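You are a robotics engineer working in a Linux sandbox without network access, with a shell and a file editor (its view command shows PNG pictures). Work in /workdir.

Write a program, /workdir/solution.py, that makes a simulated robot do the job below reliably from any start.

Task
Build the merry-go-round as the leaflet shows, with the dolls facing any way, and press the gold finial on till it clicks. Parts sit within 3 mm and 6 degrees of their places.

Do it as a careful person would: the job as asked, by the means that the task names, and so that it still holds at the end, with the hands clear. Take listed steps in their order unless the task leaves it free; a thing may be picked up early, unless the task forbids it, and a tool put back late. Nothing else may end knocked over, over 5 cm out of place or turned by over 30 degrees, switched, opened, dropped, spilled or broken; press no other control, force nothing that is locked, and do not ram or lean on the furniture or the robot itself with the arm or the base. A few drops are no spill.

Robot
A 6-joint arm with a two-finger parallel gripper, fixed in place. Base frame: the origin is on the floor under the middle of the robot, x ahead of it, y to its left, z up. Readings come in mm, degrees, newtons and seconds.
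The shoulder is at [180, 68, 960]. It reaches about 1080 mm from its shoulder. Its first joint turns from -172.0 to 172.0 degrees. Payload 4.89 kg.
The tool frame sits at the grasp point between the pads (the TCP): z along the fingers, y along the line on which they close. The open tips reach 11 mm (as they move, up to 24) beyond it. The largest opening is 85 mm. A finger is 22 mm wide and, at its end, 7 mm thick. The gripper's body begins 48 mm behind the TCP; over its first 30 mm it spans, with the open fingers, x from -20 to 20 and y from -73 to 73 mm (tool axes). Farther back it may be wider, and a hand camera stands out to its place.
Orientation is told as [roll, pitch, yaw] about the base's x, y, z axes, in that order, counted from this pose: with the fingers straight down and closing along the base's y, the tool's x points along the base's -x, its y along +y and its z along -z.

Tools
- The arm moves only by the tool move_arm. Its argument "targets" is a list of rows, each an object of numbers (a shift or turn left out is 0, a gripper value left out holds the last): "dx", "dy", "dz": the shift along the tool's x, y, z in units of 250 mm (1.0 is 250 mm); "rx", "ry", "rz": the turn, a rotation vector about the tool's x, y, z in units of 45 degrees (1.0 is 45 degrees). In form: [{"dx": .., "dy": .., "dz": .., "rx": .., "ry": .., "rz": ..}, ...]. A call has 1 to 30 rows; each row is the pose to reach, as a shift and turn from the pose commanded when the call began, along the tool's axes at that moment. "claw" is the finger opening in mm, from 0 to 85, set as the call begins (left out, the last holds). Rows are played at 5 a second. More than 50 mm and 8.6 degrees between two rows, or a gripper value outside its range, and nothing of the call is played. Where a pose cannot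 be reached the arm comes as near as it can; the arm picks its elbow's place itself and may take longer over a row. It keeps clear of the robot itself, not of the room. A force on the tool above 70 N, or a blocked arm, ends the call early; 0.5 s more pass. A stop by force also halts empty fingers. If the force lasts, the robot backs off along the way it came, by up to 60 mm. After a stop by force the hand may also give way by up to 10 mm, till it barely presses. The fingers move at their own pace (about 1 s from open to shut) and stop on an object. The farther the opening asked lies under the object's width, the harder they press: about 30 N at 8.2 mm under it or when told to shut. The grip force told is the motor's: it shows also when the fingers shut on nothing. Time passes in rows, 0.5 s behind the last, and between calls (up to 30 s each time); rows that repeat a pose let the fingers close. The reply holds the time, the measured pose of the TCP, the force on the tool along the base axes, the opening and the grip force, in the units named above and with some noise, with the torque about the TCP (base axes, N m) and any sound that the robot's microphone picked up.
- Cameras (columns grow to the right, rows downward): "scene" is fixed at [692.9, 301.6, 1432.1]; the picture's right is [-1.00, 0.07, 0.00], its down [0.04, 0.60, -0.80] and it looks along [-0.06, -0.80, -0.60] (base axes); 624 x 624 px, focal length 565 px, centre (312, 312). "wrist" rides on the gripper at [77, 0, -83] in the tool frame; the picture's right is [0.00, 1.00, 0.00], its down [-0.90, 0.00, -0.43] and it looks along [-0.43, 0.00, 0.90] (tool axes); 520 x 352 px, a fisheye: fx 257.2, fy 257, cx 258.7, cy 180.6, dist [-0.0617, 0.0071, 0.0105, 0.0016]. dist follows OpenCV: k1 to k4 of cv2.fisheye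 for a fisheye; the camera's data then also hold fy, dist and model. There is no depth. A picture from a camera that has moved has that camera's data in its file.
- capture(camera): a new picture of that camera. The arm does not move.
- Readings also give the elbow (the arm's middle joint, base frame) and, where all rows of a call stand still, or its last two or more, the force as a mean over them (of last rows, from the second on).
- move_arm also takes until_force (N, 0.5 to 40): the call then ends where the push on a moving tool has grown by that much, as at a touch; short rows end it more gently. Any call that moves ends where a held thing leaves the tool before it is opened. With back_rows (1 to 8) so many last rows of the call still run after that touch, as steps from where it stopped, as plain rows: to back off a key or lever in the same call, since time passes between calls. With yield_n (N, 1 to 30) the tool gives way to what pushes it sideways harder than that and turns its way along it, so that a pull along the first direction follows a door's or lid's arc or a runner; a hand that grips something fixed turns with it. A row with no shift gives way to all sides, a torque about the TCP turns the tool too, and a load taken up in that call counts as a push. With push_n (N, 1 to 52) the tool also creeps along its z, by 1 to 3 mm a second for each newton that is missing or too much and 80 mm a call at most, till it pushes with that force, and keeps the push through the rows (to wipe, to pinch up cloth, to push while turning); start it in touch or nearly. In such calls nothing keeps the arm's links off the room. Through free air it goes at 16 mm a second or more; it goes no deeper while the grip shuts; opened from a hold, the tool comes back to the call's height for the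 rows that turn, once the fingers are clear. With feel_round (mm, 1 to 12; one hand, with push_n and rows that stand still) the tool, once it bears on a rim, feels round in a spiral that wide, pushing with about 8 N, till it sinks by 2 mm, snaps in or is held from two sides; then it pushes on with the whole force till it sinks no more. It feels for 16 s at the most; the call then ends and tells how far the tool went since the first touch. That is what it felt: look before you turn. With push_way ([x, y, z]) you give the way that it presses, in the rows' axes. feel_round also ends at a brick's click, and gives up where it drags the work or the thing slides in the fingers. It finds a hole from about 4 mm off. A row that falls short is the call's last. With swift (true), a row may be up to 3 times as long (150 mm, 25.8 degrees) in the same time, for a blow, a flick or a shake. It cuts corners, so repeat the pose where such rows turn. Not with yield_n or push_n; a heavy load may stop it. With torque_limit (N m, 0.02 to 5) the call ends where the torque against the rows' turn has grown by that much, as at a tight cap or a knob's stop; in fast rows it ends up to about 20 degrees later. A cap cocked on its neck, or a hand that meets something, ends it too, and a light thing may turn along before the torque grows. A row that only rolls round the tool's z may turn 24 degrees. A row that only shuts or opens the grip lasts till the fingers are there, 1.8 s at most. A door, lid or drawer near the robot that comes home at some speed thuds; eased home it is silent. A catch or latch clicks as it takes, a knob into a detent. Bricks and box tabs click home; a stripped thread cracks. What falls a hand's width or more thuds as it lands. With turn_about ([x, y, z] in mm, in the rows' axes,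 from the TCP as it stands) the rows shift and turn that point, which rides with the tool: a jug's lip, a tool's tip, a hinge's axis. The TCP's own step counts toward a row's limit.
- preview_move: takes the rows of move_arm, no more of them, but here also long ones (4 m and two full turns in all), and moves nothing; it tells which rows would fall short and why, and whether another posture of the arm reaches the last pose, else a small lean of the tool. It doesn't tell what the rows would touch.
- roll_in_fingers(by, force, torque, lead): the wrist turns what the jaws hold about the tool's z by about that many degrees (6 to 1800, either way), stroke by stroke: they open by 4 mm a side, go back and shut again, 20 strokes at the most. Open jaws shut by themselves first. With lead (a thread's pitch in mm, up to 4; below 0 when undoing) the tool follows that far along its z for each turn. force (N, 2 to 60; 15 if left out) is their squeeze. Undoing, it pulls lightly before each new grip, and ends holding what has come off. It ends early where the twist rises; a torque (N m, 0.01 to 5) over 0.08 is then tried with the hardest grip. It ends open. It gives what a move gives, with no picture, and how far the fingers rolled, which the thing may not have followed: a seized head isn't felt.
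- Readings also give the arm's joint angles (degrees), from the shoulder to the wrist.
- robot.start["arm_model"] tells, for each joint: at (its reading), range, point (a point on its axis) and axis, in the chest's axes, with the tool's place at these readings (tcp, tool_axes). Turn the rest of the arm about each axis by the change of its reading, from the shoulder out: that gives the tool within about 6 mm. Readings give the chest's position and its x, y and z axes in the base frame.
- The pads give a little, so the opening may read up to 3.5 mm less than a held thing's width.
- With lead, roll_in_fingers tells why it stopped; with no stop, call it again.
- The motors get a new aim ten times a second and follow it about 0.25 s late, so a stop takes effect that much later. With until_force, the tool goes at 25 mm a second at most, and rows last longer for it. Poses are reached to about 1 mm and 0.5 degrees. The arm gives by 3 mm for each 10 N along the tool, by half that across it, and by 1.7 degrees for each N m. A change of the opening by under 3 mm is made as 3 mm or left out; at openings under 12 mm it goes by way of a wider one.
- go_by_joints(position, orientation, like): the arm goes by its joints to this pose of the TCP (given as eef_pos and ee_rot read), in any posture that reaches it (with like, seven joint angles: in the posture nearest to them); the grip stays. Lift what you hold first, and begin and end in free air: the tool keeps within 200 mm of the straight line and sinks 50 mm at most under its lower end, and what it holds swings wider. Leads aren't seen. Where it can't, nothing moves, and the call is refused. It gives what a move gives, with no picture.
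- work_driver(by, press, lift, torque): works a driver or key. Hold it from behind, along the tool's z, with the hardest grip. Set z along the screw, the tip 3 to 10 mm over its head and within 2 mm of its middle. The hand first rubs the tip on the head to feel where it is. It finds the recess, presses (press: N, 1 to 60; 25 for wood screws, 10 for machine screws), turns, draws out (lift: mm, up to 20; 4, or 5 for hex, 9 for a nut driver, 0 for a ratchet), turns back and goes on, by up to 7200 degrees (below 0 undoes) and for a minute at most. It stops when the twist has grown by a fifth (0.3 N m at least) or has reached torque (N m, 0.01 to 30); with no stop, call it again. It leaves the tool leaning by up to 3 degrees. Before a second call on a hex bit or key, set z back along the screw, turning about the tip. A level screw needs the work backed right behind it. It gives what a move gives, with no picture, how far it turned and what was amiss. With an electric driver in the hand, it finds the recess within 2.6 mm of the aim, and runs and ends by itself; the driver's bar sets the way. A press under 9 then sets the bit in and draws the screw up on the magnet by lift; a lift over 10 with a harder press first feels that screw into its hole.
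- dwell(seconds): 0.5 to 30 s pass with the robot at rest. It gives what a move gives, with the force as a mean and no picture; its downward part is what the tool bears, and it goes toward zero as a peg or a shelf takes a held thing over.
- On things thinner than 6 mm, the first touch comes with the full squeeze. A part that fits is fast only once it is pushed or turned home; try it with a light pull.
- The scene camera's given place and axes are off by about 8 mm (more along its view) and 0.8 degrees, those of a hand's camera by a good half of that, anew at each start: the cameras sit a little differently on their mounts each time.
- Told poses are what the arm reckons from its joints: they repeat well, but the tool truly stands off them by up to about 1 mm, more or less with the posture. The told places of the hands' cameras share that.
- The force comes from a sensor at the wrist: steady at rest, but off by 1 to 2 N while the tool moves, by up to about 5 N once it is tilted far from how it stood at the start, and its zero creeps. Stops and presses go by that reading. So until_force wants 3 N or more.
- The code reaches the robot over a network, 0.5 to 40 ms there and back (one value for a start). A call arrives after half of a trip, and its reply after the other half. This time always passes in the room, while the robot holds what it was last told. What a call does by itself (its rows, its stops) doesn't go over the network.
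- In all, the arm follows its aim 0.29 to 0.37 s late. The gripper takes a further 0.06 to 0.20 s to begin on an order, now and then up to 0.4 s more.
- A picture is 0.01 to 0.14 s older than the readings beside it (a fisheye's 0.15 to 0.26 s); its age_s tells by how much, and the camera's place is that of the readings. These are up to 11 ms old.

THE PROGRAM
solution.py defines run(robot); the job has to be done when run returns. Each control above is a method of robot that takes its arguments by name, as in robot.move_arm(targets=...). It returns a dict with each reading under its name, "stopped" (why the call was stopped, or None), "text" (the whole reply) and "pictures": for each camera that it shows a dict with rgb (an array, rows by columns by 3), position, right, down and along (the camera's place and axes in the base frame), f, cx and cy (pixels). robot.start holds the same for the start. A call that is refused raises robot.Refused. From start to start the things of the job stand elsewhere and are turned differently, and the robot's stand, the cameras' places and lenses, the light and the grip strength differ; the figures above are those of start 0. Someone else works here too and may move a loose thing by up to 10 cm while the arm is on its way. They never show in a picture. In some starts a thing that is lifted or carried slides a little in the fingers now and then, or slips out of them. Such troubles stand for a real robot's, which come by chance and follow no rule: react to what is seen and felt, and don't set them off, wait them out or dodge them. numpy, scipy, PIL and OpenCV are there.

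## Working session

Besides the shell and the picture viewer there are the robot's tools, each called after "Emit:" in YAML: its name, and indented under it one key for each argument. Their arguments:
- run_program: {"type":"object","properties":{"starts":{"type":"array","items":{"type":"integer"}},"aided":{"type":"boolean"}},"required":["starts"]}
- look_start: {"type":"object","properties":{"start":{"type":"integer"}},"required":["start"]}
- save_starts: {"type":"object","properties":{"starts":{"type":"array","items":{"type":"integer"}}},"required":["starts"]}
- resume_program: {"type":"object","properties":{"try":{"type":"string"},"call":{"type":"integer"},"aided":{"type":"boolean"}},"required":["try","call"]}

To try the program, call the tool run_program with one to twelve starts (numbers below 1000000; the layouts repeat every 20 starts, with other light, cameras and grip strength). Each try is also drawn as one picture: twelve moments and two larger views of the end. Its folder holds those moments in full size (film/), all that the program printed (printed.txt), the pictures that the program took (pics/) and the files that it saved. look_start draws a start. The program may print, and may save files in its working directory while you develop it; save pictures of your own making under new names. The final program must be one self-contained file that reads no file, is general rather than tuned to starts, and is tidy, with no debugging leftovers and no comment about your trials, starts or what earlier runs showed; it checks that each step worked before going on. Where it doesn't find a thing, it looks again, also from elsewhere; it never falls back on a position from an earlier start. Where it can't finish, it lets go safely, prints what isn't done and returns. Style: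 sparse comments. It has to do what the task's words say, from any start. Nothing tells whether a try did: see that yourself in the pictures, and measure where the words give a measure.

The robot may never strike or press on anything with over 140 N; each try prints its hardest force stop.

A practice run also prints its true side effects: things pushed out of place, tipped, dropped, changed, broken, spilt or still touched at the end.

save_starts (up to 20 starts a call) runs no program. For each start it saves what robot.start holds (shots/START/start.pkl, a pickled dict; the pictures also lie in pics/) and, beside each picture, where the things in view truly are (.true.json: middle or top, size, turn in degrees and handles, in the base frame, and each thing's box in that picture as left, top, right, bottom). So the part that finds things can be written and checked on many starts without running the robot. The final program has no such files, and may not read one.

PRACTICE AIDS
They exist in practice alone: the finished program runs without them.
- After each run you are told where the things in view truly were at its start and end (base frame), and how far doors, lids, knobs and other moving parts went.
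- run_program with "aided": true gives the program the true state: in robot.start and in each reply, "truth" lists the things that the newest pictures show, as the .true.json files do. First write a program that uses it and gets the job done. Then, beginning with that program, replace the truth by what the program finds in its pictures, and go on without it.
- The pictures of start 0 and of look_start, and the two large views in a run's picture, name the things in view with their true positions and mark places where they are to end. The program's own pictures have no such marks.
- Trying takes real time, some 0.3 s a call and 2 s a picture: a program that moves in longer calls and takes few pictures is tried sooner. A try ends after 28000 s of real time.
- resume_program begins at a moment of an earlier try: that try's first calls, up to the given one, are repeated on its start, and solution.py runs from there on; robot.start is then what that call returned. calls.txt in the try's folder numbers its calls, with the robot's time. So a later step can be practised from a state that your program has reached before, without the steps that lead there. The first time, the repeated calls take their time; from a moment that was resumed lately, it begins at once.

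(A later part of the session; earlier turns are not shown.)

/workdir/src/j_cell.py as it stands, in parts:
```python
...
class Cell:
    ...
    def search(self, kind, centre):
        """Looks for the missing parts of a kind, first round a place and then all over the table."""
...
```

View /workdir/v/a.png

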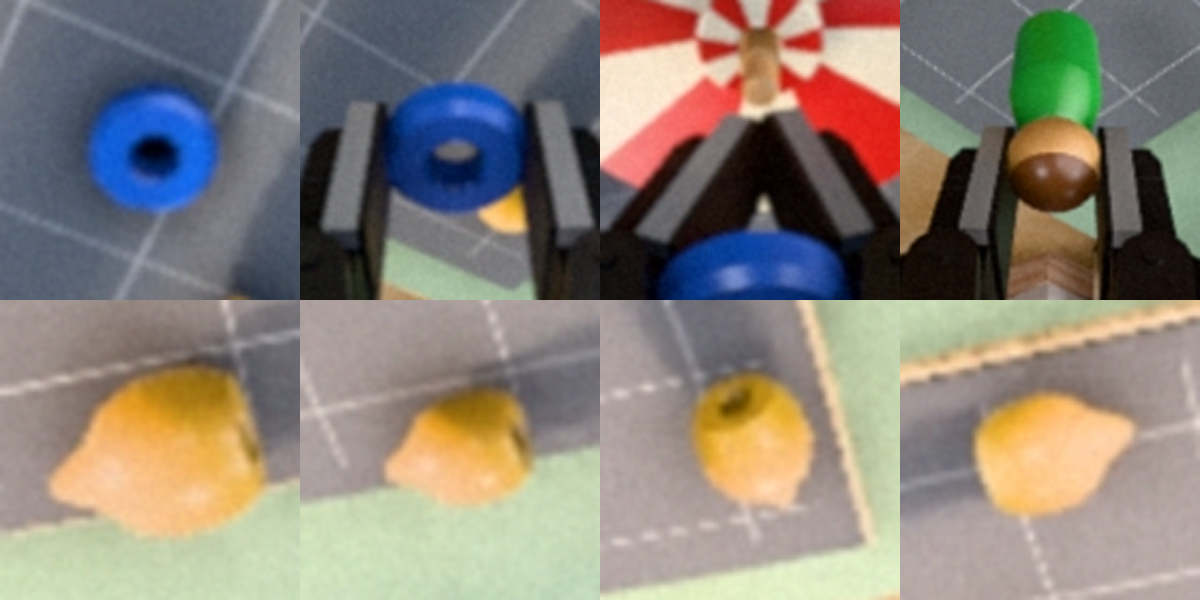

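```bash
cd /workdir; cat src/b_view.py; sed -n 120,283p src/e_parts.py
```

```text
# ---------------------------------------------------------------- pictures

def greenness(r, g, b):
    return np.log(g) - 0.55 * np.log(r) - 0.45 * np.log(b)


def pale(r, g, b):
    return ramp(r, 1.15, 1.45) * ramp(-greenness(r, g, b), -0.14, -0.08)


COLOURS = {
    "table": lambda r, g, b: ramp(greenness(r, g, b), 0.04, 0.11) * ramp(-np.abs(np.log(r / b)), -0.6, -0.4) * ramp(g / r, 0.9, 1.0),
    "grey": lambda r, g, b: ramp(-np.abs(greenness(r, g, b)), -0.1, -0.06) * ramp(-np.abs(np.log(r / b) + 0.05), -0.5, -0.35) * ramp(g, 0.3, 0.4),
    "teal": lambda r, g, b: ramp((np.minimum(g, b) - r) / g, 0.15, 0.35) * ramp(g / b, 0.72, 0.85),
    "red": lambda r, g, b: ramp((r - np.maximum(g, b)) / r, 0.18, 0.42) * ramp((b - g) / r, -0.22, -0.12) * ramp((g - b) / r, -0.2, -0.1),
    "blue": lambda r, g, b: np.interp((b - np.maximum(r, g)) / b, (0.12, 0.28, 0.55), (0, 0.55, 1.25)),
    "green": lambda r, g, b: ramp((g - np.maximum(r, b)) / g, 0.17, 0.33),
    "yellow": lambda r, g, b: ramp((r - b) / r, 0.4, 0.62) * ramp((g - b) / r, 0.16, 0.3),
    "warm": lambda r, g, b: ramp((r - b) / r, 0.16, 0.34) * ramp(r / g, 0.95, 1.08),
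    "striped": lambda r, g, b: 0.6 * COLOURS["warm"](r, g, b) + 0.6 * ramp((r - b) / r, 0.4, 0.62) * ramp((g - b) / r, 0.05, 0.16),
    "orange": lambda r, g, b: -g / r,
    "head": lambda r, g, b: np.interp(g / r, (0.36, 0.48, 0.76, 0.88), (0, 1, 1, 0)) * ramp((g - b) / r, 0.04, 0.12) * ramp(b / r, 0.08, 0.18),
    "paper": pale,
    "white": lambda r, g, b: pale(r, g, b) * ramp(b / r, 0.7, 0.85),
    "wood": lambda r, g, b: np.maximum(pale(r, g, b) * ramp(-b / r, -0.98, -0.9), ramp((r - b) / r, 0.1, 0.24) * ramp(r / g, 0.96, 1.04)) * ramp(g / r, 0.55, 0.68),
    "canopy": lambda r, g, b: np.maximum(COLOURS["red"](r, g, b), np.maximum(pale(r, g, b), COLOURS["wood"](r, g, b))),
    "light": lambda r, g, b: 1.8 * np.log((r + g + b) / 3),
    "plain": lambda r, g, b: -4 * np.hypot(np.log(r / b) - 0.03, 2.5 * greenness(r, g, b)),
    "chalk": lambda r, g, b: ramp(r, 0.6, 0.9) * ramp(-np.abs(greenness(r, g, b)), -0.13, -0.08) * ramp(b / r, 0.6, 0.74),
    "pink": lambda r, g, b: ramp((r - g) / r, 0.15, 0.25) * ramp((b - g) / r, 0.03, 0.09),
}


class View:
    """One picture with its camera."""

    def __init__(self, picture, mount=np.zeros(6), tool=None, gap=85.0):
        self.rgb = np.asarray(picture["rgb"])[..., :3].astype(np.float32)
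        self.told_p = np.array(picture["position"], float)
        self.told_R = Rotation.from_matrix(np.array([picture[k] for k in ("right", "down", "along")]).T).as_matrix()
        self.f = np.array([picture["f"], picture.get("fy", picture["f"])])
        self.c = np.array([picture["cx"], picture["cy"]])
        self.k = picture.get("dist")
        self.tool, self.gap = tool, gap
        self.open = np.ones(self.rgb.shape[:2], np.float32)
        self.grey, self.maps = np.full(3, 110.0, np.float32), {}
        self.remount(mount)
        if self.k is not None:
            rows, columns = np.indices(self.open.shape)
            self.open[np.hypot(columns - self.c[0], rows - self.c[1]) > 0.96 * self.f[0]] = 0
        if tool is not None:
            for low, high in hand_boxes(gap, fingers_only=True):
                self.blank(box_corners(low - 1.5, high + 1.5) @ tool[1].T + tool[0])

    def remount(self, mount):
        self.p = self.told_p + self.told_R @ mount[:3]
        self.R = self.told_R @ rot(mount[3:])

    def _radial(self, t):
        s = t * t
        return 1 + s * (self.k[0] + s * (self.k[1] + s * (self.k[2] + s * self.k[3])))

    def project(self, points):
        q = (points - self.p) @ self.R
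        if self.k is None:
            return q[..., :2] / np.maximum(q[..., 2:], 1.0) * self.f + self.c
        r = np.hypot(q[..., 0], q[..., 1]) + 1e-9
        t = np.minimum(np.arctan2(r, q[..., 2]), 1.5)
        return q[..., :2] * (t * self._radial(t) / r)[..., None] * self.f + self.c

    def ray(self, uv):
        a = (np.asarray(uv, float) - self.c) / self.f
        if self.k is None:
            return unit(np.concatenate([a, np.ones_like(a[..., :1])], -1)) @ self.R.T
        r = t = np.linalg.norm(a, axis=-1, keepdims=True) + 1e-9
        for _ in range(8):
            t = r / self._radial(t)
        return np.concatenate([a / r * np.sin(t), np.cos(t)], -1) @ self.R.T

    def on_level(self, uv, z):
        d = self.ray(uv)
        return self.p + d * ((z - self.p[2]) / np.minimum(d[..., 2:], -0.02))

    @staticmethod
    def sample(image, uv, how=cv2.INTER_LINEAR):
        flat = np.asarray(uv, np.float32).reshape(-1, 2)
        rows = np.pad(flat, ((0, -len(flat) % 256 or 256), (0, 0))).reshape(-1, 256, 2)
        out = cv2.remap(image, rows, None, how).reshape((-1,) + image.shape[2:])
        return out[:len(flat)].reshape(np.shape(uv)[:-1] + image.shape[2:])

    def shows(self, uv):
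        return self.sample(self.open, uv) > 0.99

    def balance(self, board, fallback):
        """Takes the board's grey as the measure of the light's colour and strength."""
        u, v = np.meshgrid(np.linspace(-410, 410, 83), np.linspace(-150, 150, 31))
        points = board.world(np.stack([u, v, 0 * u], -1).reshape(-1, 3))
        pixels = np.round(self.project(points) / 3) * 3
        pixels = np.unique(pixels[self.shows(pixels)], axis=0)
        rgb = self.sample(self.rgb, pixels) + 1
        logs = np.log(rgb / fallback * fallback.mean())
        plain = (np.abs(logs[:, 1] - 0.55 * logs[:, 0] - 0.45 * logs[:, 2]) < 0.08) & (np.abs(logs[:, 0] - logs[:, 2]) < 0.4)
        rgb = rgb[plain & (rgb.mean(1) > 35) & (rgb.mean(1) < 175)]
        self.grey, self.maps = np.median(rgb, axis=0) if len(rgb) > 40 else fallback, {}

    def colour(self, name):
        if name not in self.maps:
            if "rgb" not in self.maps:
                tint = self.grey / self.grey.mean() / np.float32([0.95, 1.0, 1.05])
                self.maps["rgb"] = (cv2.GaussianBlur(self.rgb, (0, 0), 0.7) / tint + 4) / (self.grey.mean() + 4)
            self.maps[name] = np.float32(COLOURS[name](*np.moveaxis(self.maps["rgb"], -1, 0)))
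        return self.maps[name]

    def blank(self, edges):
        """Leaves out the part of the picture that a convex body covers."""
        steps = np.linspace(0, 1, 7)[:, None, None, None]
        points = (edges[:, None] * steps + edges[None] * (1 - steps)).reshape(-1, 3)
        points = points[(points - self.p) @ self.R[:, 2] > 5]
        if len(points) > 2:
            hull = cv2.convexHull(self.project(points).clip(-4000, 4000).astype(np.float32))
            cv2.fillConvexPoly(self.open, np.round(hull).astype(np.int32), 0)



def inside(hull, points, margin=0.0):
    edge = unit(np.roll(hull, -1, 0) - hull)
    offset = points[:, None] - hull
    return (edge[:, 0] * offset[..., 1] - edge[:, 1] * offset[..., 0]).min(1) > -margin


def contour_points(view, part, spacing):
    """The part's visible edges: (colour or None for a rim, points on the part, pixels, outward normals)."""
    flat, hulls = outlines(part, view.p)
    eye = (view.p - part.p) @ part.R
    scale = view.f[0] / np.linalg.norm(part.middle - view.p)
    order = np.argsort([abs(np.clip(eye[2], s[:, 2].min(), s[:, 2].max()) - eye[2]) for s in part.shape.skins])
    found = []

    def add(colour, points, tangents, sign, keep):
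        keep &= points[:, 2] >= part.sunk - 0.01
        uv = view.project(part.world(points))
        t = unit(view.project(part.world(points + 0.2 * tangents)) - uv)
        found.append((colour, points[keep], uv[keep], (sign * t[:, ::-1] * [1, -1])[keep]))

    for x, y, h, r, bright, facing in part.shape.rims:
        if facing * unit(eye - [x, y, h])[2] > 0.4:
            a = np.linspace(0, 2 * np.pi, int(np.clip(2 * np.pi * r * scale / spacing, 12, 80)), endpoint=False)
            points = np.stack([x + r * np.cos(a), y + r * np.sin(a), h + 0 * a], 1)
            keep = np.ones(len(a), bool)
            for (hull, _), skin in zip(hulls, part.shape.skins):
                if facing > 0 and skin[:, 2].min() >= h - 0.1:
                    keep &= ~inside(hull, flat(part.world(points)), 15)
            add(None, points, np.stack([-np.sin(a), np.cos(a), 0 * a], 1), -facing * bright, keep)
    for i, ((colour, _), (hull, corners)) in enumerate(zip(part.shape.pieces, hulls)):
        if colour:
            run = np.r_[0, np.cumsum(np.linalg.norm(np.roll(hull, -1, 0) - hull, axis=1))]
            marks = np.linspace(0, run[-1], int(np.clip(run[-1] * view.f[0] / 1000 / spacing, 16, 90)), endpoint=False)
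            k = np.searchsorted(run, marks, side="right") - 1
            step = (np.roll(corners, -1, 0) - corners)[k]
            points = corners[k] + step * ((marks - run[k]) / np.diff(run)[k])[:, None]
            keep = np.ones(len(k), bool)
            for j, (other, _) in enumerate(hulls):
                behind = list(order).index(j) > list(order).index(i)
                if j != i and not (behind and part.shape.pieces[j][0] not in (None, colour)):
                    keep &= ~inside(other, flat(part.world(points)), 500 / view.f[0])
            add(colour, points, unit(step), 1, keep)
    return [entry for entry in found if len(entry[1])]


def edge_contrast(view, colour, strip):
    """How much more like the part it looks just inside each point of the strips than just outside."""
    def inner_outer(name):
        profile = ndi.uniform_filter1d(view.sample(view.colour(name), strip).mean(1), 3, axis=1)
        return np.roll(profile, 4, 1), np.roll(profile, -4, 1)

    def step(name):
        return np.subtract(*inner_outer(name)).clip(0, 1)

    if colour == "white":
        return np.maximum(step("light"), step("plain")) * inner_outer("chalk")[0]
    return step(colour or "light")


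def measure_edges(view, part, reach, others):
    """Looks across each expected edge for the true one."""
    steps = np.arange(-reach - 4, reach + 4.1, 0.5)
    out = []
    for colour, points, uv, normal in contour_points(view, part, 3.0):
        keep = view.shows(uv + 3 * normal) & view.shows(uv - 3 * normal)
        for other in others:
            flat, hulls = outlines(other, view.p)
            for (hull, corners) in hulls:
                where = part.world(points)
                nearer = np.linalg.norm(other.world(corners.mean(0)) - view.p) < np.linalg.norm(where - view.p, axis=1)
                if other.shape.radius > 30:
                    nearer = where[:, 2] < other.world(corners)[:, 2].max() - 3
                keep &= ~(nearer & inside(hull, flat(where), 2500 / view.f[0]))
        if not keep.any():
            continue
        points, uv, normal = points[keep], uv[keep], normal[keep]
        strip = uv[:, None, None] + normal[:, None, None] * steps[:, None] + (normal[:, ::-1] * [1, -1])[:, None, None] * np.array([-0.8, 0, 0.8])[:, None, None]
        rgb = view.sample(view.rgb, strip, cv2.INTER_CUBIC).mean(1) / view.grey.mean()
        slope = ndi.gaussian_filter1d(rgb, 1.6, axis=1, order=1)
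        strength = np.linalg.norm(slope, axis=-1) if colour else -slope.sum(-1) / 1.7
        contrast = edge_contrast(view, colour, strip)
        peak = (strength >= np.roll(strength, 1, 1)) & (strength > np.roll(strength, -1, 1)) & (np.abs(steps) <= reach)
        merit = np.sqrt(strength.clip(0)) * contrast * peak * (1 - 0.4 * (steps / reach) ** 2)
        rows, i = np.arange(len(uv)), merit[:, 1:-1].argmax(1) + 1
        a, b, c = strength[rows, i - 1], strength[rows, i], strength[rows, i + 1]
        offset = steps[i] + 0.25 * (a - c) / np.minimum(a - 2 * b + c, -1e-9)
        good = (merit[rows, i] > 0) & (contrast[rows, i] > 0.25) & (b > 0.012)
        out.append((points, normal, np.where(good, offset, 0), good * ramp(contrast[rows, i], 0.0, 0.6), np.full(len(uv), bool(colour))))
    return [np.concatenate(column) for column in zip(*out)] if out else None


def refine(part, views, prior, reaches=(8, 6, 4, 3, 2, 2), others=()):
    """Fits a part's pose to its edges. prior(part) gives the likely pose, a frame and the spreads in that frame."""
    others = [other for other in others if other.kind != part.kind or apart(other.p, part.p) > 8]
    swell = 0.0
    for reach in reaches:
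        likely, frame, spread = prior(part)
        pivot = part.middle
        tilt = turn_of(part.R @ likely.R.T) if part.shape.period else turn_of(swing(likely.axis, part.axis))
        stiff = np.zeros((7, 7))
        stiff[:3, :3] = stiff[3:6, 3:6] = frame.T
        stiff[6, 6] = 1
        stiff /= np.r_[spread, 0.4][:, None]
        strain = stiff @ np.r_[pivot - likely.middle, tilt, swell]
        rows, wanted, trust, hits, expected = [], [], [], 0.0, 0.0
        for view in views:
            near = [o for o in others if angle_between(o.middle - view.p, pivot - view.p) < np.degrees(
                (o.shape.height + 2 * o.shape.radius) / 1.5 / np.linalg.norm(o.middle - view.p)
                + (part.shape.height + 2 * part.shape.radius) / 2 / np.linalg.norm(pivot - view.p))]
            edges = measure_edges(view, part, reach, near)
            if edges is None:
                continue
            points, normal, offset, good, outer = edges
            where = part.world(points)
            uv = view.project(where)
            grad = np.stack([((view.project(where + 0.1 * e) - uv) * normal).sum(1) / 0.1 for e in np.eye(3)], 1)
            rows.append(np.c_[grad, np.radians(np.cross(where - pivot, grad)), outer])
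            wanted.append(offset - swell * outer)
            trust.append(good * min(1.0, 20 / (good.sum() + 1e-9)) / 0.4 ** 2)
            hits += ((good > 0) * np.exp(-0.5 * (wanted[-1] / 1.0) ** 2)).sum()
            expected += len(offset)
        if not rows:
            return replace(part, score=0.0)
        J, wanted, trust = np.vstack(rows), np.concatenate(wanted), np.concatenate(trust)
        step = np.zeros(7)
        for width in (reach, reach / 2, reach / 4, reach / 4):
            w = trust / (1 + ((J @ step - wanted) / max(width, 0.6)) ** 2) ** 1.5
            step = np.linalg.solve((J.T * w) @ J + stiff.T @ stiff + 1e-3 * np.eye(7), (J.T * w) @ wanted - stiff.T @ strain)
        if not any(x or y for x, y, *_ in part.shape.rims):
            step[3:6] -= part.axis * (part.axis @ step[3:6])
        turn, swell = rot(step[3:6]), swell + step[6]
        part = replace(part, p=pivot + step[:3] + turn @ (part.p - pivot), R=turn @ part.R, score=hits / (expected + 8))
    return part


def around(likely, shift=(8, 8, 1), turn=(1, 1, 10), frame=np.eye(3)):
    return lambda part: (likely, frame, np.r_[shift, turn])


def read_turn(part, views):
    """Turns a patterned part about its axis to where its marks are."""
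    colour, sign, radius, height, angle, width = part.shape.marks
    angles = np.arange(0, 360, 0.5)
    outward, toward = np.array([heading(a) for a in angles]), unit(views[0].p - part.at(height)) @ part.R
    sideways = part.kind == "column" and len(views) == 1 and toward[2] < 0.4
    if sideways:
        radius, height = part.shape.radius, 0.8 * height
    profile, weight = votes(views, colour, part.world(radius * outward + height * UP))
    weight = weight * (outward @ toward > 0.6) if sideways else weight
    fold = (-1, int(2 * part.shape.period))
    profile = (profile * weight).reshape(fold).sum(0) / (weight.reshape(fold).sum(0) + 1e-9)
    profile = ndi.gaussian_filter1d(sign * profile, 0.8 * width, mode="wrap")
    return replace(part, R=part.R @ rot(UP * wrap(angles[profile.argmax()] - angle, part.shape.period)))


def votes(views, colour, points):
    """The mean of a colour over the views that show the points, and how well they are shown."""
    total, weights = 0.0, 0.0
    for view in views:
        uv = view.project(points)
        weight = view.shows(uv) / (1 + (np.linalg.norm(points - view.p, axis=-1) / 400) ** 4)
        total, weights = total + weight * view.sample(view.colour(colour), uv), weights + weight
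    return total / (weights + 1e-6), weights
```

```bash
cd /workdir; cat > t_grip.py <<'E'
import re,glob,sys,numpy as np,collections
rows=collections.defaultdict(list)
for f in sorted(sum([glob.glob(f'runs/{r}_start*/trace.txt') for r in sys.argv[1:]],[])):
    kind=None; g=None; first=None; fs=[]
    for l in open(f):
        if l.startswith('pick'): kind=re.match(r'pick (.*?) (upright|lying|leaning)',l); kind=(kind[1],kind[2]); first=None; g0=None
        m=re.search(r' g ([\d.]+) ([\d.]+)',l)
        if m and l.startswith('  #'):
            g=(float(m[1]),float(m[2]))
            if kind and g[1]>5 and ' n1 ' in l and first is None: g0=g
        if l.startswith('held'):
            s=re.search(r'best foot.*? s([\d.]+) (-?[\d.]+)',l); t=re.search(r"true \('\[(.*?)\]",l); t=np.array(t[1].split(),float) if t else None
            rows[kind[0]].append((f[5:16],kind[1],first is None,g0,g,float(s[1]),t)); first=1; fs.append(g0[1])
    print(f[5:16],'force median',np.median(fs),end=' | ')
print()
for k,r in rows.items():
    s=np.array([x[5] for x in r]); g=np.array([x[3][0] for x in r]); dg=np.array([x[4][0]-x[3][0] for x in r])
    print(k,len(r),'score pct',np.percentile(s,[0,2,10,50]).round(2),'gap',np.percentile(g,[0,5,50,95,100]).round(1),'dgap',np.percentile(dg,[0,3,50,100]).round(1))
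    for x in r:
        if x[5]<0.45 or x[4][0]-x[3][0]<-1.1 or (x[6] is not None and np.linalg.norm(x[6])>4): print('     ',*x)
E
./py t_grip.py 016 017
```

```text
016_start45 force median 20.5 | 016_start47 force median 19.4 | 016_start49 force median 41.9 | 016_start50 force median 28.3 | 016_start53 force median 31.6 | 016_start55 force median 33.3 | 016_start58 force median 38.2 | 016_start59 force median 39.349999999999994 | 016_start60 force median 43.0 | 016_start61 force median 35.4 | 016_start64 force median 44.2 | 016_start68 force median 33.4 | 017_start45 force median 24.5 | 017_start47 force median 19.4 | 017_start49 force median 42.1 | 017_start50 force median 28.55 | 017_start60 force median 43.2 | 017_start62 force median 43.1 | 017_start63 force median 42.0 | 017_start71 force median 21.5 | 017_start72 force median 40.2 | 017_start74 force median 20.5 | 017_start76 force median 28.4 | 017_start77 force median 31.45 | 
ring 52 score pct [0.26 0.26 0.33 0.7 ] gap [38.4 38.4 39.2 40.  40. ] dgap [-0.6 -0.4  0.   0. ]
      016_start47 upright False (39.2, 19.4) (39.2, 19.7) 0.32 [-0.1 -0.4  0.9]
      016_start49 leaning False (39.2, 41.3) (39.2, 41.5) 0.84 [ 2.8 -0.5 -3.1]
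      016_start60 upright False (40.0, 43.2) (40.0, 43.4) 0.33 [-0.8 -0.3  1.2]
      016_start61 upright False (40.0, 35.9) (40.0, 34.8) 0.29 [-1.1 -0.1  1.1]
      017_start45 upright True (38.4, 19.5) (38.4, 19.4) 0.31 [0.5 0.2 1.8]
      017_start47 upright False (39.2, 19.8) (39.2, 19.8) 0.26 [0.6 0.4 0.9]
      017_start49 leaning False (39.2, 41.9) (39.2, 41.4) 0.83 [ 3.1 -0.5 -3.9]
      017_start60 upright False (40.0, 43.5) (40.0, 43.4) 0.35 [0.2 0.1 1. ]
      017_start71 upright False (39.7, 20.9) (39.1, 20.8) 0.26 [0.6 0.4 1.7]
deck 49 score pct [0.3  0.38 0.46 0.69] gap [28.7 28.7 28.8 28.9 28.9] dgap [0. 0. 0. 0.]
      016_start47 upright True (28.8, 19.8) (28.8, 19.7) 0.41 [-0.3 -0.6 -0.5]
      017_start47 upright True (28.8, 19.5) (28.8, 19.7) 0.38 [-0.6 -0.6  0.1]
      017_start50 upright False (28.8, 28.5) (28.8, 28.8) 0.3 [-0.1 -0.8 -0.9]
column 48 score pct [0.57 0.58 0.61 0.74] gap [28.7 28.7 28.8 28.9 28.9] dgap [0. 0. 0. 0.]
red tub 98 score pct [0.41 0.47 0.56 0.7 ] gap [38.4 38.5 39.6 40.  40. ] dgap [-0.6  0.   0.   0. ]
      017_start72 upright False (39.7, 39.7) (39.7, 40.2) 0.41 [-0.3 -0.9 -0.3]
blue tub 97 score pct [0.59 0.6  0.67 0.74] gap [38.4 38.7 39.5 40.  40. ] dgap [-1.5 -0.1  0.   0. ]
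      017_start76 upright True (39.9, 28.2) (38.4, 25.7) 0.79 [ 1.2 -0.4 -0.5]
      017_start76 upright False (39.9, 28.2) (38.4, 25.8) 0.75 [ 0.6  0.3 -1. ]
yellow doll 92 score pct [0.44 0.49 0.57 0.7 ] gap [21.6 21.6 22.2 22.4 22.6] dgap [-0.8 -0.5  0.   0. ]
      016_start47 upright False (22.4, 19.9) (21.6, 18.9) 0.44 [-0.8  0.2  0.8]
green doll 92 score pct [0.2  0.46 0.64 0.73] gap [21.5 21.6 22.  22.4 22.5] dgap [-1.9 -0.2  0.   0. ]
      017_start76 upright True (22.0, 28.4) (20.1, 17.7) 0.21 [ 6.5  0.5 16.9]
      017_start76 upright False (22.0, 28.4) (20.1, 17.5) 0.2 [ 6.7 -0.9 16.7]
pole 200 score pct [0.12 0.4  0.57 0.7 ] gap [ 9.4  9.4  9.7 10.1 10.1] dgap [-0.4  0.   0.   0. ]
      016_start50 upright False (10.0, 28.7) (10.0, 28.8) 0.37 [-0.7  0.9  0.2]
      016_start50 upright True (9.6, 28.3) (9.6, 28.5) 0.44 [0.4 0.1 0.5]
      016_start58 upright True (9.6, 38.8) (9.6, 39.4) 0.44 [ 1.1 -0.3  0.2]
      016_start60 upright False (9.9, 43.7) (9.9, 43.6) 0.41 [ 0.6 -0.3  0.2]
      016_start64 upright False (10.1, 44.4) (10.1, 44.8) 0.73 [ 0.4 -0.1 -4. ]
      017_start45 upright True (10.0, 24.3) (10.0, 25.5) 0.4 [ 0.3  1.6 -0.9]
      017_start45 upright False (9.6, 24.9) (9.6, 24.9) 0.12 [-1.1  1.5 -0.5]
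      017_start45 upright True (10.0, 24.8) (10.0, 24.9) 0.71 [-8.  -0.9 13.8]
      017_start45 upright False (10.0, 24.8) (10.0, 25.3) 0.6 [-10.3  -0.9  14.2]
      017_start47 upright True (9.9, 19.6) (9.7, 19.8) 0.64 [10.5 -0.6 19.7]
      017_start47 upright False (9.9, 19.6) (9.7, 19.8) 0.63 [11.   0.3 19.6]
      017_start50 upright False (10.0, 28.6) (10.0, 28.7) 0.33 [-0.7  0.1 -0.2]
      017_start74 upright True (9.9, 23.1) (9.9, 22.7) 0.4 [ 0.1 -0.5 -0.7]
      017_start77 upright False (9.9, 32.5) (9.9, 31.8) 0.37 [-0.6  0.7  0.2]
      017_start77 lying True (9.7, 32.2) (9.7, 32.1) 0.63 [ 3.  -0.8 -2.7]
canopy 44 score pct [0.54 0.57 0.63 0.77] gap [30.7 30.7 30.8 30.9 30.9] dgap [0. 0. 0. 0.]
collar 45 score pct [0.12 0.44 0.5  0.59] gap [26.6 26.7 27.4 28.1 28.1] dgap [-1.1 -0.3  0.   0. ]
      017_start47 upright False (26.7, 19.7) (25.6, 8.8) 0.12 None
finial 55 score pct [0.35 0.36 0.52 0.65] gap [25.8 25.8 26.  26.6 26.7] dgap [-0.3  0.   0.   0. ]
      016_start61 lying True (25.9, 35.2) (25.9, 35.2) 0.43 None
      017_start49 lying True (25.9, 41.9) (25.9, 42.0) 0.35 None
      017_start49 lying True (25.9, 41.3) (25.9, 41.2) 0.35 None
```

```bash
cd /workdir; n=$(grep -n "true ('\[10.5 -0.6 19.7" runs/017_start47/trace.txt | cut -d: -f1); sed -n "$((n-10)),$((n+14))p" runs/017_start47/trace.txt | cut -c1-215; echo;  n=$(grep -n "true ('\[-8.  -0.9 13.8" runs/017_start45/trace.txt | cut -d: -f1); sed -n "$((n-10)),$((n+6))p" runs/017_start45/trace.txt | cut -c1-215; cat src/f_room.py | sed -n '/def rack_posts/,$p'; grep -n RACK_HEIGHT src/*.py
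```

```text
   stock pole [ 995.59 -218.13  748.84] -> [ 997.95 -219.99  748.31] 0.62
   stock pole [ 902.37 -123.49  748.33] -> [ 901.64 -123.67  748.34] 0.82
   stock pole [ 964.33 -186.75  748.56] -> [ 966.21 -187.7   748.31] 0.54
pick pole upright [ 901.64 -123.67  748.34] s 0.83 cost 10.44 foot[14.9 -0.  59.5] lean-15.0 s0.83
  #283 t487.9 n3 {'claw': np.int64(28)} [901.2, -122.2, 879.4] [-0.1, -14.9, -70.2] F [-0.3, -0.2, 0.7] g 28.8 0.1  MF[-0.45, -0.31, 0.5]  
  #284 t491.6 n15 {'until_force': 8} [901.1, -122.2, 810.1] [-0.1, -14.9, -70.2] F [-0.6, -0.2, 1.1] g 28.8 0.0    
  #285 t492.8 n1 {'claw': 1.0} [901.1, -122.2, 810.2] [-0.1, -14.9, -70.2] F [-0.5, -0.2, 1.1] g 9.9 19.5  MF[-0.5, -0.48, 1.15]  
  #286 t493.7 n1  [901.1, -122.2, 810.2] [-0.1, -14.9, -70.2] F [-0.4, -0.4, 1.1] g 9.9 19.6  MF[-0.44, -0.5, 1.2]  
  #287 t496.2 n9  [862.3, -161.4, 881.9] [-0.1, -14.9, -70.2] F [-0.5, -0.1, -0.1] g 9.7 19.8    
  #288 capture
held foot[14.5  0.  60.6] lean-15.0 s0.83 | firm foot[14.9  0.9 60.5] lean-15.0 s0.64 0.63 | best foot[14.9  0.9 60.5] lean-15.0 s0.64 0.63 | true ('[10.5 -0.6 19.7]', 2)
  #289 t497.5 n1  [862.3, -161.1, 884.0] [-0.1, -14.9, -70.2] F [-0.3, -0.1, 0.0] g 9.7 19.6    
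  #290 t500.8 n13  [748.2, -434.8, 885.2] [-0.5, -15.4, -164.6] F [0.1, 0.3, 0.3] g 9.7 19.3    
  #291 t502.0 n3  [748.0, -435.0, 871.6] [-0.1, -15.3, -164.6] F [-1.1, 0.1, 9.0] g 9.7 19.8  MF[-0.9, 0.17, 8.11]  
  #292 capture
held foot[14.5  0.  60.6] lean-15.0 s0.83 | firm foot[14.9  0.7 60.5] lean-15.0 s0.63 0.62 | best foot[14.9  0.7 60.5] lean-15.0 s0.63 0.62 | true ('[11.   0.3 19.6]', 2)
toy deck [ 672.36 -437.67  774.23] turn -135.1 s 0.71 moved 1.43 | true [([672.0, -438.0, 790.0], -46.0, 2)]
  #293 t503.9 n3  [751.1, -438.3, 860.6] [0.1, -14.9, -164.6] F [-0.2, 0.1, 10.8] g 9.7 19.2    
  #294 t505.0 n2  [750.9, -437.8, 860.4] [0.2, -14.8, -164.7] F [0.5, 0.0, 14.8] g 9.7 19.9    
  #295 t506.1 n2  [750.0, -437.7, 855.8] [0.2, -14.8, -164.6] F [0.5, -0.5, 11.6] g 9.7 19.8    
  #296 t507.1 n2  [750.4, -437.3, 855.6] [-0.1, -14.7, -164.6] F [-1.1, -0.2, 11.4] g 9.7 20.1    
  #297 t508.1 n2  [750.4, -437.2, 855.6] [-0.1, -14.7, -164.6] F [-0.9, 0.0, 11.3] g 9.7 19.7    
  lined [ 0.04  0.56 45.45] [-0.19  0.06  0.  ]
  #298 t509.5 n16 {'until_force': 4.0} [750.4, -437.6, 855.7] [0.0, -14.4, -164.6] F [0.7, -0.2, 2.2] g 9.7 19.9 stopped in row 4: TOUCH   
  sunk [ 0.38  0.14 45.54] misses 0

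  #680 t1270.9 n12 {'claw': 85} [583.5, -656.0, 922.1] [-0.4, -15.0, 50.0] F [1.3, -1.1, 0.6] g 85.2 0.0  MF[0.83, -0.49, 0.48]  
  #681 capture
   stock pole [ 584.12 -655.3   789.22] -> [ 589.56 -664.39  789.46] 0.61
pick pole upright [ 589.56 -664.39  789.46] s 0.61 cost 14.77 foot[14.9 -0.  59.5] lean-15.0 s0.61
  #682 t1275.1 n3 {'claw': np.int64(28)} [588.7, -664.7, 922.4] [-0.1, -15.2, 49.9] F [0.1, 0.0, 1.0] g 28.8 0.0  MF[0.17, 0.09, 1.1]  
  #683 t1279.0 n16 {'until_force': 8} [588.8, -665.2, 851.1] [-0.1, -15.2, 49.9] F [0.4, -0.4, 1.0] g 28.8 0.1    
  #684 t1280.5 n1 {'claw': 1.0} [588.8, -665.3, 851.1] [-0.1, -15.2, 49.9] F [0.6, -0.2, 1.5] g 10.0 24.6  MF[0.51, -0.28, 0.99]  
  #685 t1281.4 n1  [588.8, -665.3, 851.1] [-0.1, -15.2, 49.9] F [0.3, -0.3, 1.1] g 10.0 24.8  MF[0.46, -0.29, 0.93]  
  #686 t1284.0 n9  [588.9, -665.1, 922.6] [-0.1, -15.2, 49.9] F [0.8, -0.2, -0.5] g 10.0 24.9    
  #687 capture
held foot[15.2 -0.  59.8] lean-15.2 s0.61 | firm foot[14.  0. 60.] lean-15.0 s0.71 0.64 | best foot[14.  0. 60.] lean-15.0 s0.71 0.64 | true ('[-8.  -0.9 13.8]', 1)
  #688 t1286.0 n4  [596.2, -658.1, 866.0] [-0.2, -15.0, 44.1] F [0.1, -0.4, 0.6] g 10.0 25.3  MF[0.51, -0.74, 0.18]  
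  #689 capture
held foot[15.2 -0.  59.8] lean-15.2 s0.61 | firm foot[16.5  0.2 59.7] lean-15.5 s0.60 0.52 | best foot[16.5  0.2 59.7] lean-15.5 s0.60 0.52 | true ('[-10.3  -0.9  14.2]', 1)
toy deck [ 598.85 -580.56  773.32] turn -136.61 s 0.75 moved 0.57 | true [([601.0, -580.0, 790.0], -137.0, 0)]
  #690 t1287.8 n3  [596.8, -657.5, 861.2] [0.1, -15.3, 44.0] F [0.8, -1.6, 3.9] g 10.0 24.3    
  #691 t1289.0 n2  [597.6, -657.3, 860.7] [-0.4, -15.8, 44.1] F [0.3, -2.0, 8.0] g 10.0 24.7    
def rack_posts(poles):
    """The bar that a row of poles stands in."""
    feet = np.array([pole.p for pole in poles])
    middle = feet.mean(0)
    along = np.linalg.svd(feet - middle)[2][0]
    half = np.abs((feet - middle) @ along).max() + 12
    return np.array([(*(middle + s * along)[:2], 18.0, middle[2] + RACK_HEIGHT) for s in np.linspace(-half, half, 13)])


RACK_HEIGHT = 18.0
src/f_room.py:73:    return np.array([(*(middle + s * along)[:2], 18.0, middle[2] + RACK_HEIGHT) for s in np.linspace(-half, half, 13)])
src/f_room.py:76:RACK_HEIGHT = 18.0
src/g_find.py:64:        found.append(Part(kind, np.r_[spot[:2], ground.level(spot)], np.eye(3), sunk=RACK_HEIGHT * (kind == "pole")))
```

```bash
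cd /workdir; sed -n '668,935p' runs/017_start45/trace.txt | grep -v "^  #\|stock [^p]" | cut -c1-175 | awk 'NR<=14 || NR>=48' | head -75
```

```text
===== Seat(kind='pole', foot=30, entry=42, drop=0, radius=76.0, angle=315, push=4.0) 454
   stock pole [ 772.14 -489.4   752.44] -> [ 772.63 -488.56  752.3 ] 0.91
   stock pole [ 772.63 -488.56  752.3 ] -> [ 772.45 -488.2   755.36] 0.85
pick pole lying [ 772.45 -488.2   755.36] s 0.91 cost 7.73 foot[44.   0.  19.7] lean-90.0 s0.91
held foot[44.4 -0.  19.2] lean-89.8 s0.91 | firm foot[45.1  0.2 20.1] lean-89.0 s0.78 0.73 | best foot[45.1  0.2 20.1] lean-89.0 s0.78 0.73 | true ('[-0.9 -1.5  0.4]', 90)
   stock pole [ 554.13 -436.02  752.81] -> [ 554.01 -435.43  752.18] 0.89
   stock pole [ 554.01 -435.43  752.18] -> [ 554.12 -434.92  755.47] 0.87
pick pole lying [ 554.12 -434.92  755.47] s 1.0 cost 7.69 foot[50.  -0.  20.2] lean-90.0 s1.00
held foot[49.9 -0.  20.2] lean-90.0 s1.00 | firm foot[50.4  0.1 21. ] lean-89.0 s0.82 0.79 | best foot[50.4  0.1 21. ] lean-89.0 s0.82 0.79 | true ('[-1.2 -0.9 -0.4]', 90)
   stock pole [ 553.26 -435.6   753.09] -> [ 552.54 -434.79  752.23] 0.89
   stock pole [ 552.54 -434.79  752.23] -> [ 553.07 -434.61  755.11] 0.83
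pick pole lying [ 553.07 -434.61  755.11] s 1.0 cost 5.5 foot[-50.   -0.   19.7] lean90.0 s1.00
held foot[-49.4  -0.   20. ] lean89.7 s1.00 | firm foot[-48.8   0.2  19.1] lean91.1 s0.76 0.72 | best foot[-48.8   0.2  19.1] lean91.1 s0.76 0.72 | true ('[-0.6 -0.8 -0.2]', 9
   stock pole [ 594.92 -363.45  753.23] -> [ 594.62 -362.79  752.46] 0.89
sits pole 225 s 0.48 off [ 0.32  0.19 -1.09] tilt 0.53 turn 
   stock pole [ 553.14 -435.47  752.54] -> [ 552.24 -434.05  756.06] 0.82
===== Seat(kind='pole', foot=30, entry=42, drop=0, radius=76.0, angle=315, push=4.0) 623
   stock pole [ 552.24 -434.05  756.06] -> [ 552.7  -435.49  751.43] 0.83
pick pole lying [ 552.7  -435.49  751.43] s 1.0 cost 14.24 foot[-44.4   0.   49.2] lean58.0 s1.00
TROUBLE pole a move was stopped in row 6: the held thing left the tool; the commanded pose is now the measured one
toy deck [ 598.79 -581.12  772.99] turn -136.05 s 0.82 moved 0.54 | true [([601.0, -580.0, 790.0], -136.0, 0)]
sits pole 315 s 0.08 off [ 3.48  4.81 -2.87] tilt 3.14 turn 
sits deck 0.0 s 0.83 off [ 0.04 -0.04 -0.63] tilt 0.18 turn 43.46
sits column 0.0 s 0.65 off [0.22 0.35 0.25] tilt 0.31 turn 0.0
sits red tub 0 s 0.45 off [-0.09  0.05 -0.52] tilt 0.88 turn 
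sits red tub 180 s 0.52 off [ 0.54 -0.09 -0.4 ] tilt 0.47 turn 
sits blue tub 90 s 0.6 off [ 0.1   0.53 -0.35] tilt 0.04 turn 
sits blue tub 270 s 0.65 off [ 0.42 -0.85 -0.37] tilt 0.09 turn 
sits yellow doll 0 s 0.57 off [ 0.15 -0.6  -0.44] tilt 0.14 turn 
sits yellow doll 180 s 0.61 off [ 0.23 -0.01 -0.42] tilt 0.12 turn 
sits green doll 90 s 0.66 off [-0.17  0.18 -0.8 ] tilt 0.01 turn 
sits green doll 270 s 0.63 off [ 0.11 -0.13 -0.78] tilt 0.31 turn 
sits pole 135 s 0.6 off [ 0.41 -0.14 -0.39] tilt 0.11 turn 
sits pole 45 s 0.58 off [-1.02 -3.8  -0.78] tilt 5.96 turn 
sits pole 45 s 0.5 off [-0.73 -4.66 -0.46] tilt 6.7 turn 
sits pole 225 s 0.58 off [ 0.12 -0.06 -0.47] tilt 0.33 turn 
   found pole upright [ 554.99 -433.2   747.53] 0.62
   found pole upright [ 589.22 -512.65  789.49] 0.59
===== Seat(kind='pole', foot=30, entry=42, drop=0, radius=76.0, angle=45, push=4.0) 643
   stock pole [ 554.99 -433.2   747.53] -> [ 543.92 -449.63  752.66] 0.63
```

```bash
cd /workdir; cat src/g_find.py
```

```text
# ---------------------------------------------------------------- finding parts

KIT = {"plinth": 1, "canopy": 1, "deck": 1, "red tub": 2, "blue tub": 2, "column": 1, "green doll": 2,
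       "yellow doll": 2, "finial": 1, "collar": 1, "ring": 1, "pole": 4}
CONVINCING, SURE, CERTAIN = 0.4, 0.54, 0.7


class Ground:
    """What a part can rest on: the table, the board and the flat tops of the big parts."""

    def __init__(self, board, parts=()):
        self.board = board
        self.tops = [(part.p, part.shape.radius, part.at(part.shape.pieces[0][1][-1][1])[2])
                     for part in parts if part.kind in ("plinth", "deck")]

    def level(self, points):
        z = self.board.floor(points)
        for centre, radius, top in self.tops:
            z = np.where(np.linalg.norm(points[..., :2] - centre[:2], axis=-1) < radius, np.maximum(z, top), z)
        return z

    def settle(self, part):
        skin = part.world(np.vstack(part.shape.skins))
        return replace(part, p=part.p + UP * (self.level(skin) - skin[:, 2]).max())

    def prior(self, part):
        """The pose in which a part of this stance would rest here."""
        middle, size = part.middle, max(part.shape.radius, part.shape.height / 2)
        uneven = np.ptp(self.level(middle + size * np.array([heading(a) for a in range(0, 360, 45)]))) > 1
        if part.stance == "lying":
            axis, slack = unit(part.axis * [1, 1, 0]), 10.0 if uneven or part.kind == "finial" else 2.0
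            frame, spread = np.array([axis, np.cross(UP, axis), UP]).T, (10, 10, 1.5, 1, slack, 25)
        elif part.stance == "leaning":
            axis, frame, spread = self.leaning_axis(middle, part.shape.radius), np.eye(3), (10, 10, 1.5, 4, 4, 10)
        else:
            axis, frame, spread = UP, np.eye(3), (10, 10, 0.6, 0.6, 0.6, 10)
        likely = replace(part, p=middle - axis * part.shape.height / 2, R=swing(part.axis, axis) @ part.R)
        if part.stance == "upright":
            return replace(likely, p=np.r_[likely.p[:2], self.level(likely.p * [1, 1, 0])]), frame, np.array(spread)
        height = self.settle(part).middle[2] - middle[2]
        return replace(likely, p=likely.p + UP * height), frame, np.array(spread)

    def leaning_axis(self, middle, radius):
        local = self.board.local(middle)[:2]
        beyond = np.abs(local) - BOARD_HALF
        side = beyond.argmax()
        tilt = np.arctan2(BOARD_THICK, max(beyond[side] - 3, 0) + 0.93 * radius)
        return UP * np.cos(tilt) + self.board.axes[:, side] * np.sign(local[side]) * np.sin(tilt)


def guesses_at(kind, spot, lying, ground):
    shape = SHAPES[kind]

    def guess(axis, stance):
        return ground.settle(Part(kind, spot - axis * shape.height / 2, swing(UP, axis), stance=stance))

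    if lying:
        return [guess(heading(a), "lying") for a in np.arange(0, 180 if shape.reversible else 360, 20 if kind == "pole" else 30)]
    inset = ground.board.inset(spot)
    found = []
    if not -shape.radius + 4 < inset < -4:
        found.append(Part(kind, np.r_[spot[:2], ground.level(spot)], np.eye(3), sunk=RACK_HEIGHT * (kind == "pole")))
    if -shape.radius - 8 < inset < 4:
        found.append(guess(ground.leaning_axis(spot, shape.radius), "leaning"))
    return found


def spots_of(kind, lying, views, ground, cells, free):
    """The places where the views agree best on a part's colour."""
    shape = SHAPES[kind]
    body = shape.pieces[0][1][-1][1]
    heights = [shape.radius] if lying else [0.8 * body] if body < 30 else np.array([0.3, 0.6, 0.95]) * body
    colour = "red" if kind == "canopy" else shape.colour
    cells = cells * [1, 1, 0] + ground.level(cells)[..., None] * UP
    layers = [votes(views, colour, cells + UP * height) for height in heights]
    share = np.float32(np.mean([mean * ramp(weight, 0.05, 0.3) for mean, weight in layers], axis=0))
    step = np.linalg.norm((cells[0, 1] - cells[0, 0])[:2])
    extent = max(shape.radius, shape.height / 2) if lying else shape.radius
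    span = np.arange(-int(extent / step) - 3, int(extent / step) + 4) * step
    distance = np.hypot(span, span[:, None])
    disc = ramp(distance, shape.radius + step / 2, shape.radius - step / 2)
    border = (distance > extent + step / 2) * (distance <= span[-1])
    match = cv2.filter2D(share, -1, np.float32(disc / disc.sum() - 0.8 * border / border.sum()))
    if lying:
        match = ndi.gaussian_filter(match, shape.height / 8 / step)
    match *= free
    peaks = np.argwhere((match == ndi.maximum_filter(match, 2 * int(max(shape.radius, 12) / step) + 1)) & (match > 0.1))
    return [(match[i, j], cells[i, j], lying) for i, j in peaks]


def upside_down(part):
    return replace(part, p=part.at(part.shape.height), R=part.R @ rot([180, 0, 0]))


def shows_bottom(tub, views, others):
    """Whether a tub that was fitted the right way up lacks its opening."""
    edges = [measure_edges(view, tub, 3, others) for view in views]
    rim = [hit for edge in edges if edge for hit in edge[3][~edge[4]] > 0]
    return len(rim) > 12 and np.mean(rim) < 0.35


def fit_loose(part, views, ground, others, reaches=(8, 6, 4, 3, 2)):
    if part.stance != "lying" and part.axis[2] < 0:
        part = upside_down(part)
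    if part.shape.radius > 30:
        part = refine(part, views, ground.prior, (20, 14, 8), others)
    if part.shape.marks and part.stance != "lying":
        part = read_turn(part, views)
    part = refine(part, views, ground.prior, reaches, others)
    tilt = 90 - abs(90 - angle_between(part.axis, UP))
    stance = "upright" if tilt < 5 else "leaning" if tilt < 55 and part.stance == "leaning" else "lying"
    if stance != part.stance:
        part = refine(replace(part, stance=stance), views, ground.prior, reaches[-3:], others)
    if part.kind.endswith("tub") and stance != "lying" and shows_bottom(part, views, others):
        part = upside_down(part)
        part = refine(part, views, around(part, (1, 1, 0.5), (0.5, 0.5, 1)), reaches[-1:], others)
    return part


def showing(views, point, count=4):
    seen = [view for view in views if view.shows(view.project(point[None]))[0]]
    return sorted(seen, key=lambda view: np.linalg.norm(view.p - point))[:count]


def in_sight(view, part, others):
    """Whether a view shows most of a part, near enough to judge by."""
    points = part.world(np.vstack(part.shape.skins))[::3]
    shown = view.shows(view.project(points))
    for other in others:
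        if np.linalg.norm(other.middle - view.p) < np.linalg.norm(part.middle - view.p) and other.at(other.shape.height)[2] > part.middle[2]:
            flat, hulls = outlines(other, view.p)
            for hull, _ in hulls:
                shown &= ~inside(hull, flat(points))
    return shown.mean() > 0.8 and np.linalg.norm(part.middle - view.p) < 420


def overlap(a, b):
    """Whether two parts claim the same room."""
    if min(a.shape.radius, b.shape.radius) < 30 < max(a.shape.radius, b.shape.radius):
        big, small = (a, b) if a.shape.radius > 30 else (b, a)
        return big.kind == "canopy" and apart(big.p, small.middle) < big.shape.radius + 3
    lines = [np.array([part.at(h) for h in np.linspace(0.15, 0.85, 7) * part.shape.height]) for part in (a, b)]
    return np.linalg.norm(lines[0][:, None] - lines[1], axis=-1).min() < 0.75 * (a.shape.radius + b.shape.radius)


def find_parts(wanted, views, board, known, blocked, centre=None, reach=160.0):
    """Finds up to wanted[kind] parts beside the known ones, on the whole table or round a centre."""
    half = BOARD_HALF + 130 if centre is None else np.array([reach, reach])
    u, v = np.meshgrid(np.arange(-half[0], half[0], 3.0), np.arange(-half[1], half[1], 3.0))
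    cells = np.stack([u, v, 0 * u], -1) @ board.axes.T + (board.centre if centre is None else centre)
    green = votes(views, "table", cells * [1, 1, 0] + (board.z - BOARD_THICK) * UP)[0]
    on_table = ndi.gaussian_filter(np.maximum(green, board.inset(cells) > 0), 8) > 0.35
    found = []

    def supported(part):
        ends = np.array([part.p, part.at(part.shape.height)])
        return on_table.ravel()[np.linalg.norm(cells.reshape(-1, 1, 3)[..., :2] - ends[:, :2], axis=-1).argmin(0)].all()

    for group in (("plinth", "canopy", "deck"), ("red tub", "blue tub", "collar", "green doll"), ("column", "yellow doll", "finial"), ("ring", "pole")):
        others = list(known) + found
        ground = Ground(board, others if group[0] != "plinth" else ())
        free = on_table.copy()
        for x, y, radius, _ in np.vstack([blocked] + [posts_of(part) for part in others if part.kind not in ("plinth", "deck")]):
            free &= (cells[..., 0] - x) ** 2 + (cells[..., 1] - y) ** 2 > radius ** 2
        fits = []
        for kind in (kind for kind in group if wanted[kind] > 0):
            stances = (False,) if SHAPES[kind].radius > 1.2 * SHAPES[kind].height else (False, True)
            spots = [spot for lying in stances for spot in spots_of(kind, lying, views, ground, cells, free)]
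            tries = 0
            for _, spot, lying in sorted(spots, key=lambda entry: -entry[0]):
                sure = [fit for fit in fits if fit.score > CERTAIN]
                if tries > 9 + wanted[kind] or sum(fit.kind == kind for fit in sure) >= wanted[kind]:
                    break
                if not any(apart(fit.middle, spot) < max(fit.shape.radius + 5, 14) for fit in sure):
                    near, tries = showing(views, spot + 10 * UP), tries + 1
                    rough = [refine(guess, near[:2], ground.prior, (9, 5), others) for guess in guesses_at(kind, spot, lying, ground)]
                    rough = sorted(rough, key=lambda fit: -fit.score)[:2]
                    fine = [fit_loose(guess, near, ground, others) for guess in rough]
                    fits += sorted(fine, key=lambda fit: -fit.score)[:1]
        for fit in sorted(fits, key=lambda fit: -fit.score):
            missing = wanted[fit.kind] > sum(part.kind == fit.kind for part in found)
            if missing and fit.score > CONVINCING and supported(fit) and not any(overlap(fit, part) for part in list(known) + found):
                found.append(fit)
    return found
```

```bash
cd /workdir; sed -n '668,863p' runs/017_start45/trace.txt | grep -B3 "^pick" | grep -v "^--\|stock" | cut -c1-120 | head -40 | awk '/capture/{n=$1} /^pick/{print n, $0}'
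```

```text
#462 pick pole lying [ 772.45 -488.2   755.36] s 0.91 cost 7.73 foot[44.   0.  19.7] lean-90.0 s0.91
#483 pick pole lying [ 554.12 -434.92  755.47] s 1.0 cost 7.69 foot[50.  -0.  20.2] lean-90.0 s1.00
#503 pick pole lying [ 553.07 -434.61  755.11] s 1.0 cost 5.5 foot[-50.   -0.   19.7] lean90.0 s1.00
#523 pick pole lying [ 594.63 -362.51  751.27] s 1.0 cost 7.58 foot[45.5 -0.  19.7] lean-90.0 s1.00
#543 pick pole lying [ 554.05 -436.09  751.43] s 1.0 cost 7.66 foot[50.  -0.  20.2] lean-90.0 s1.00
#563 pick pole lying [ 593.72 -364.52  756.72] s 1.0 cost 7.58 foot[45.5 -0.  19.7] lean-90.0 s1.00
#584 pick pole lying [ 595.28 -363.18  751.73] s 1.0 cost 7.65 foot[50.  -0.  20.2] lean-90.0 s1.00
#604 pick pole lying [ 554.22 -435.65  756.29] s 1.0 cost 7.55 foot[48.   0.  19.7] lean-90.0 s1.00
```

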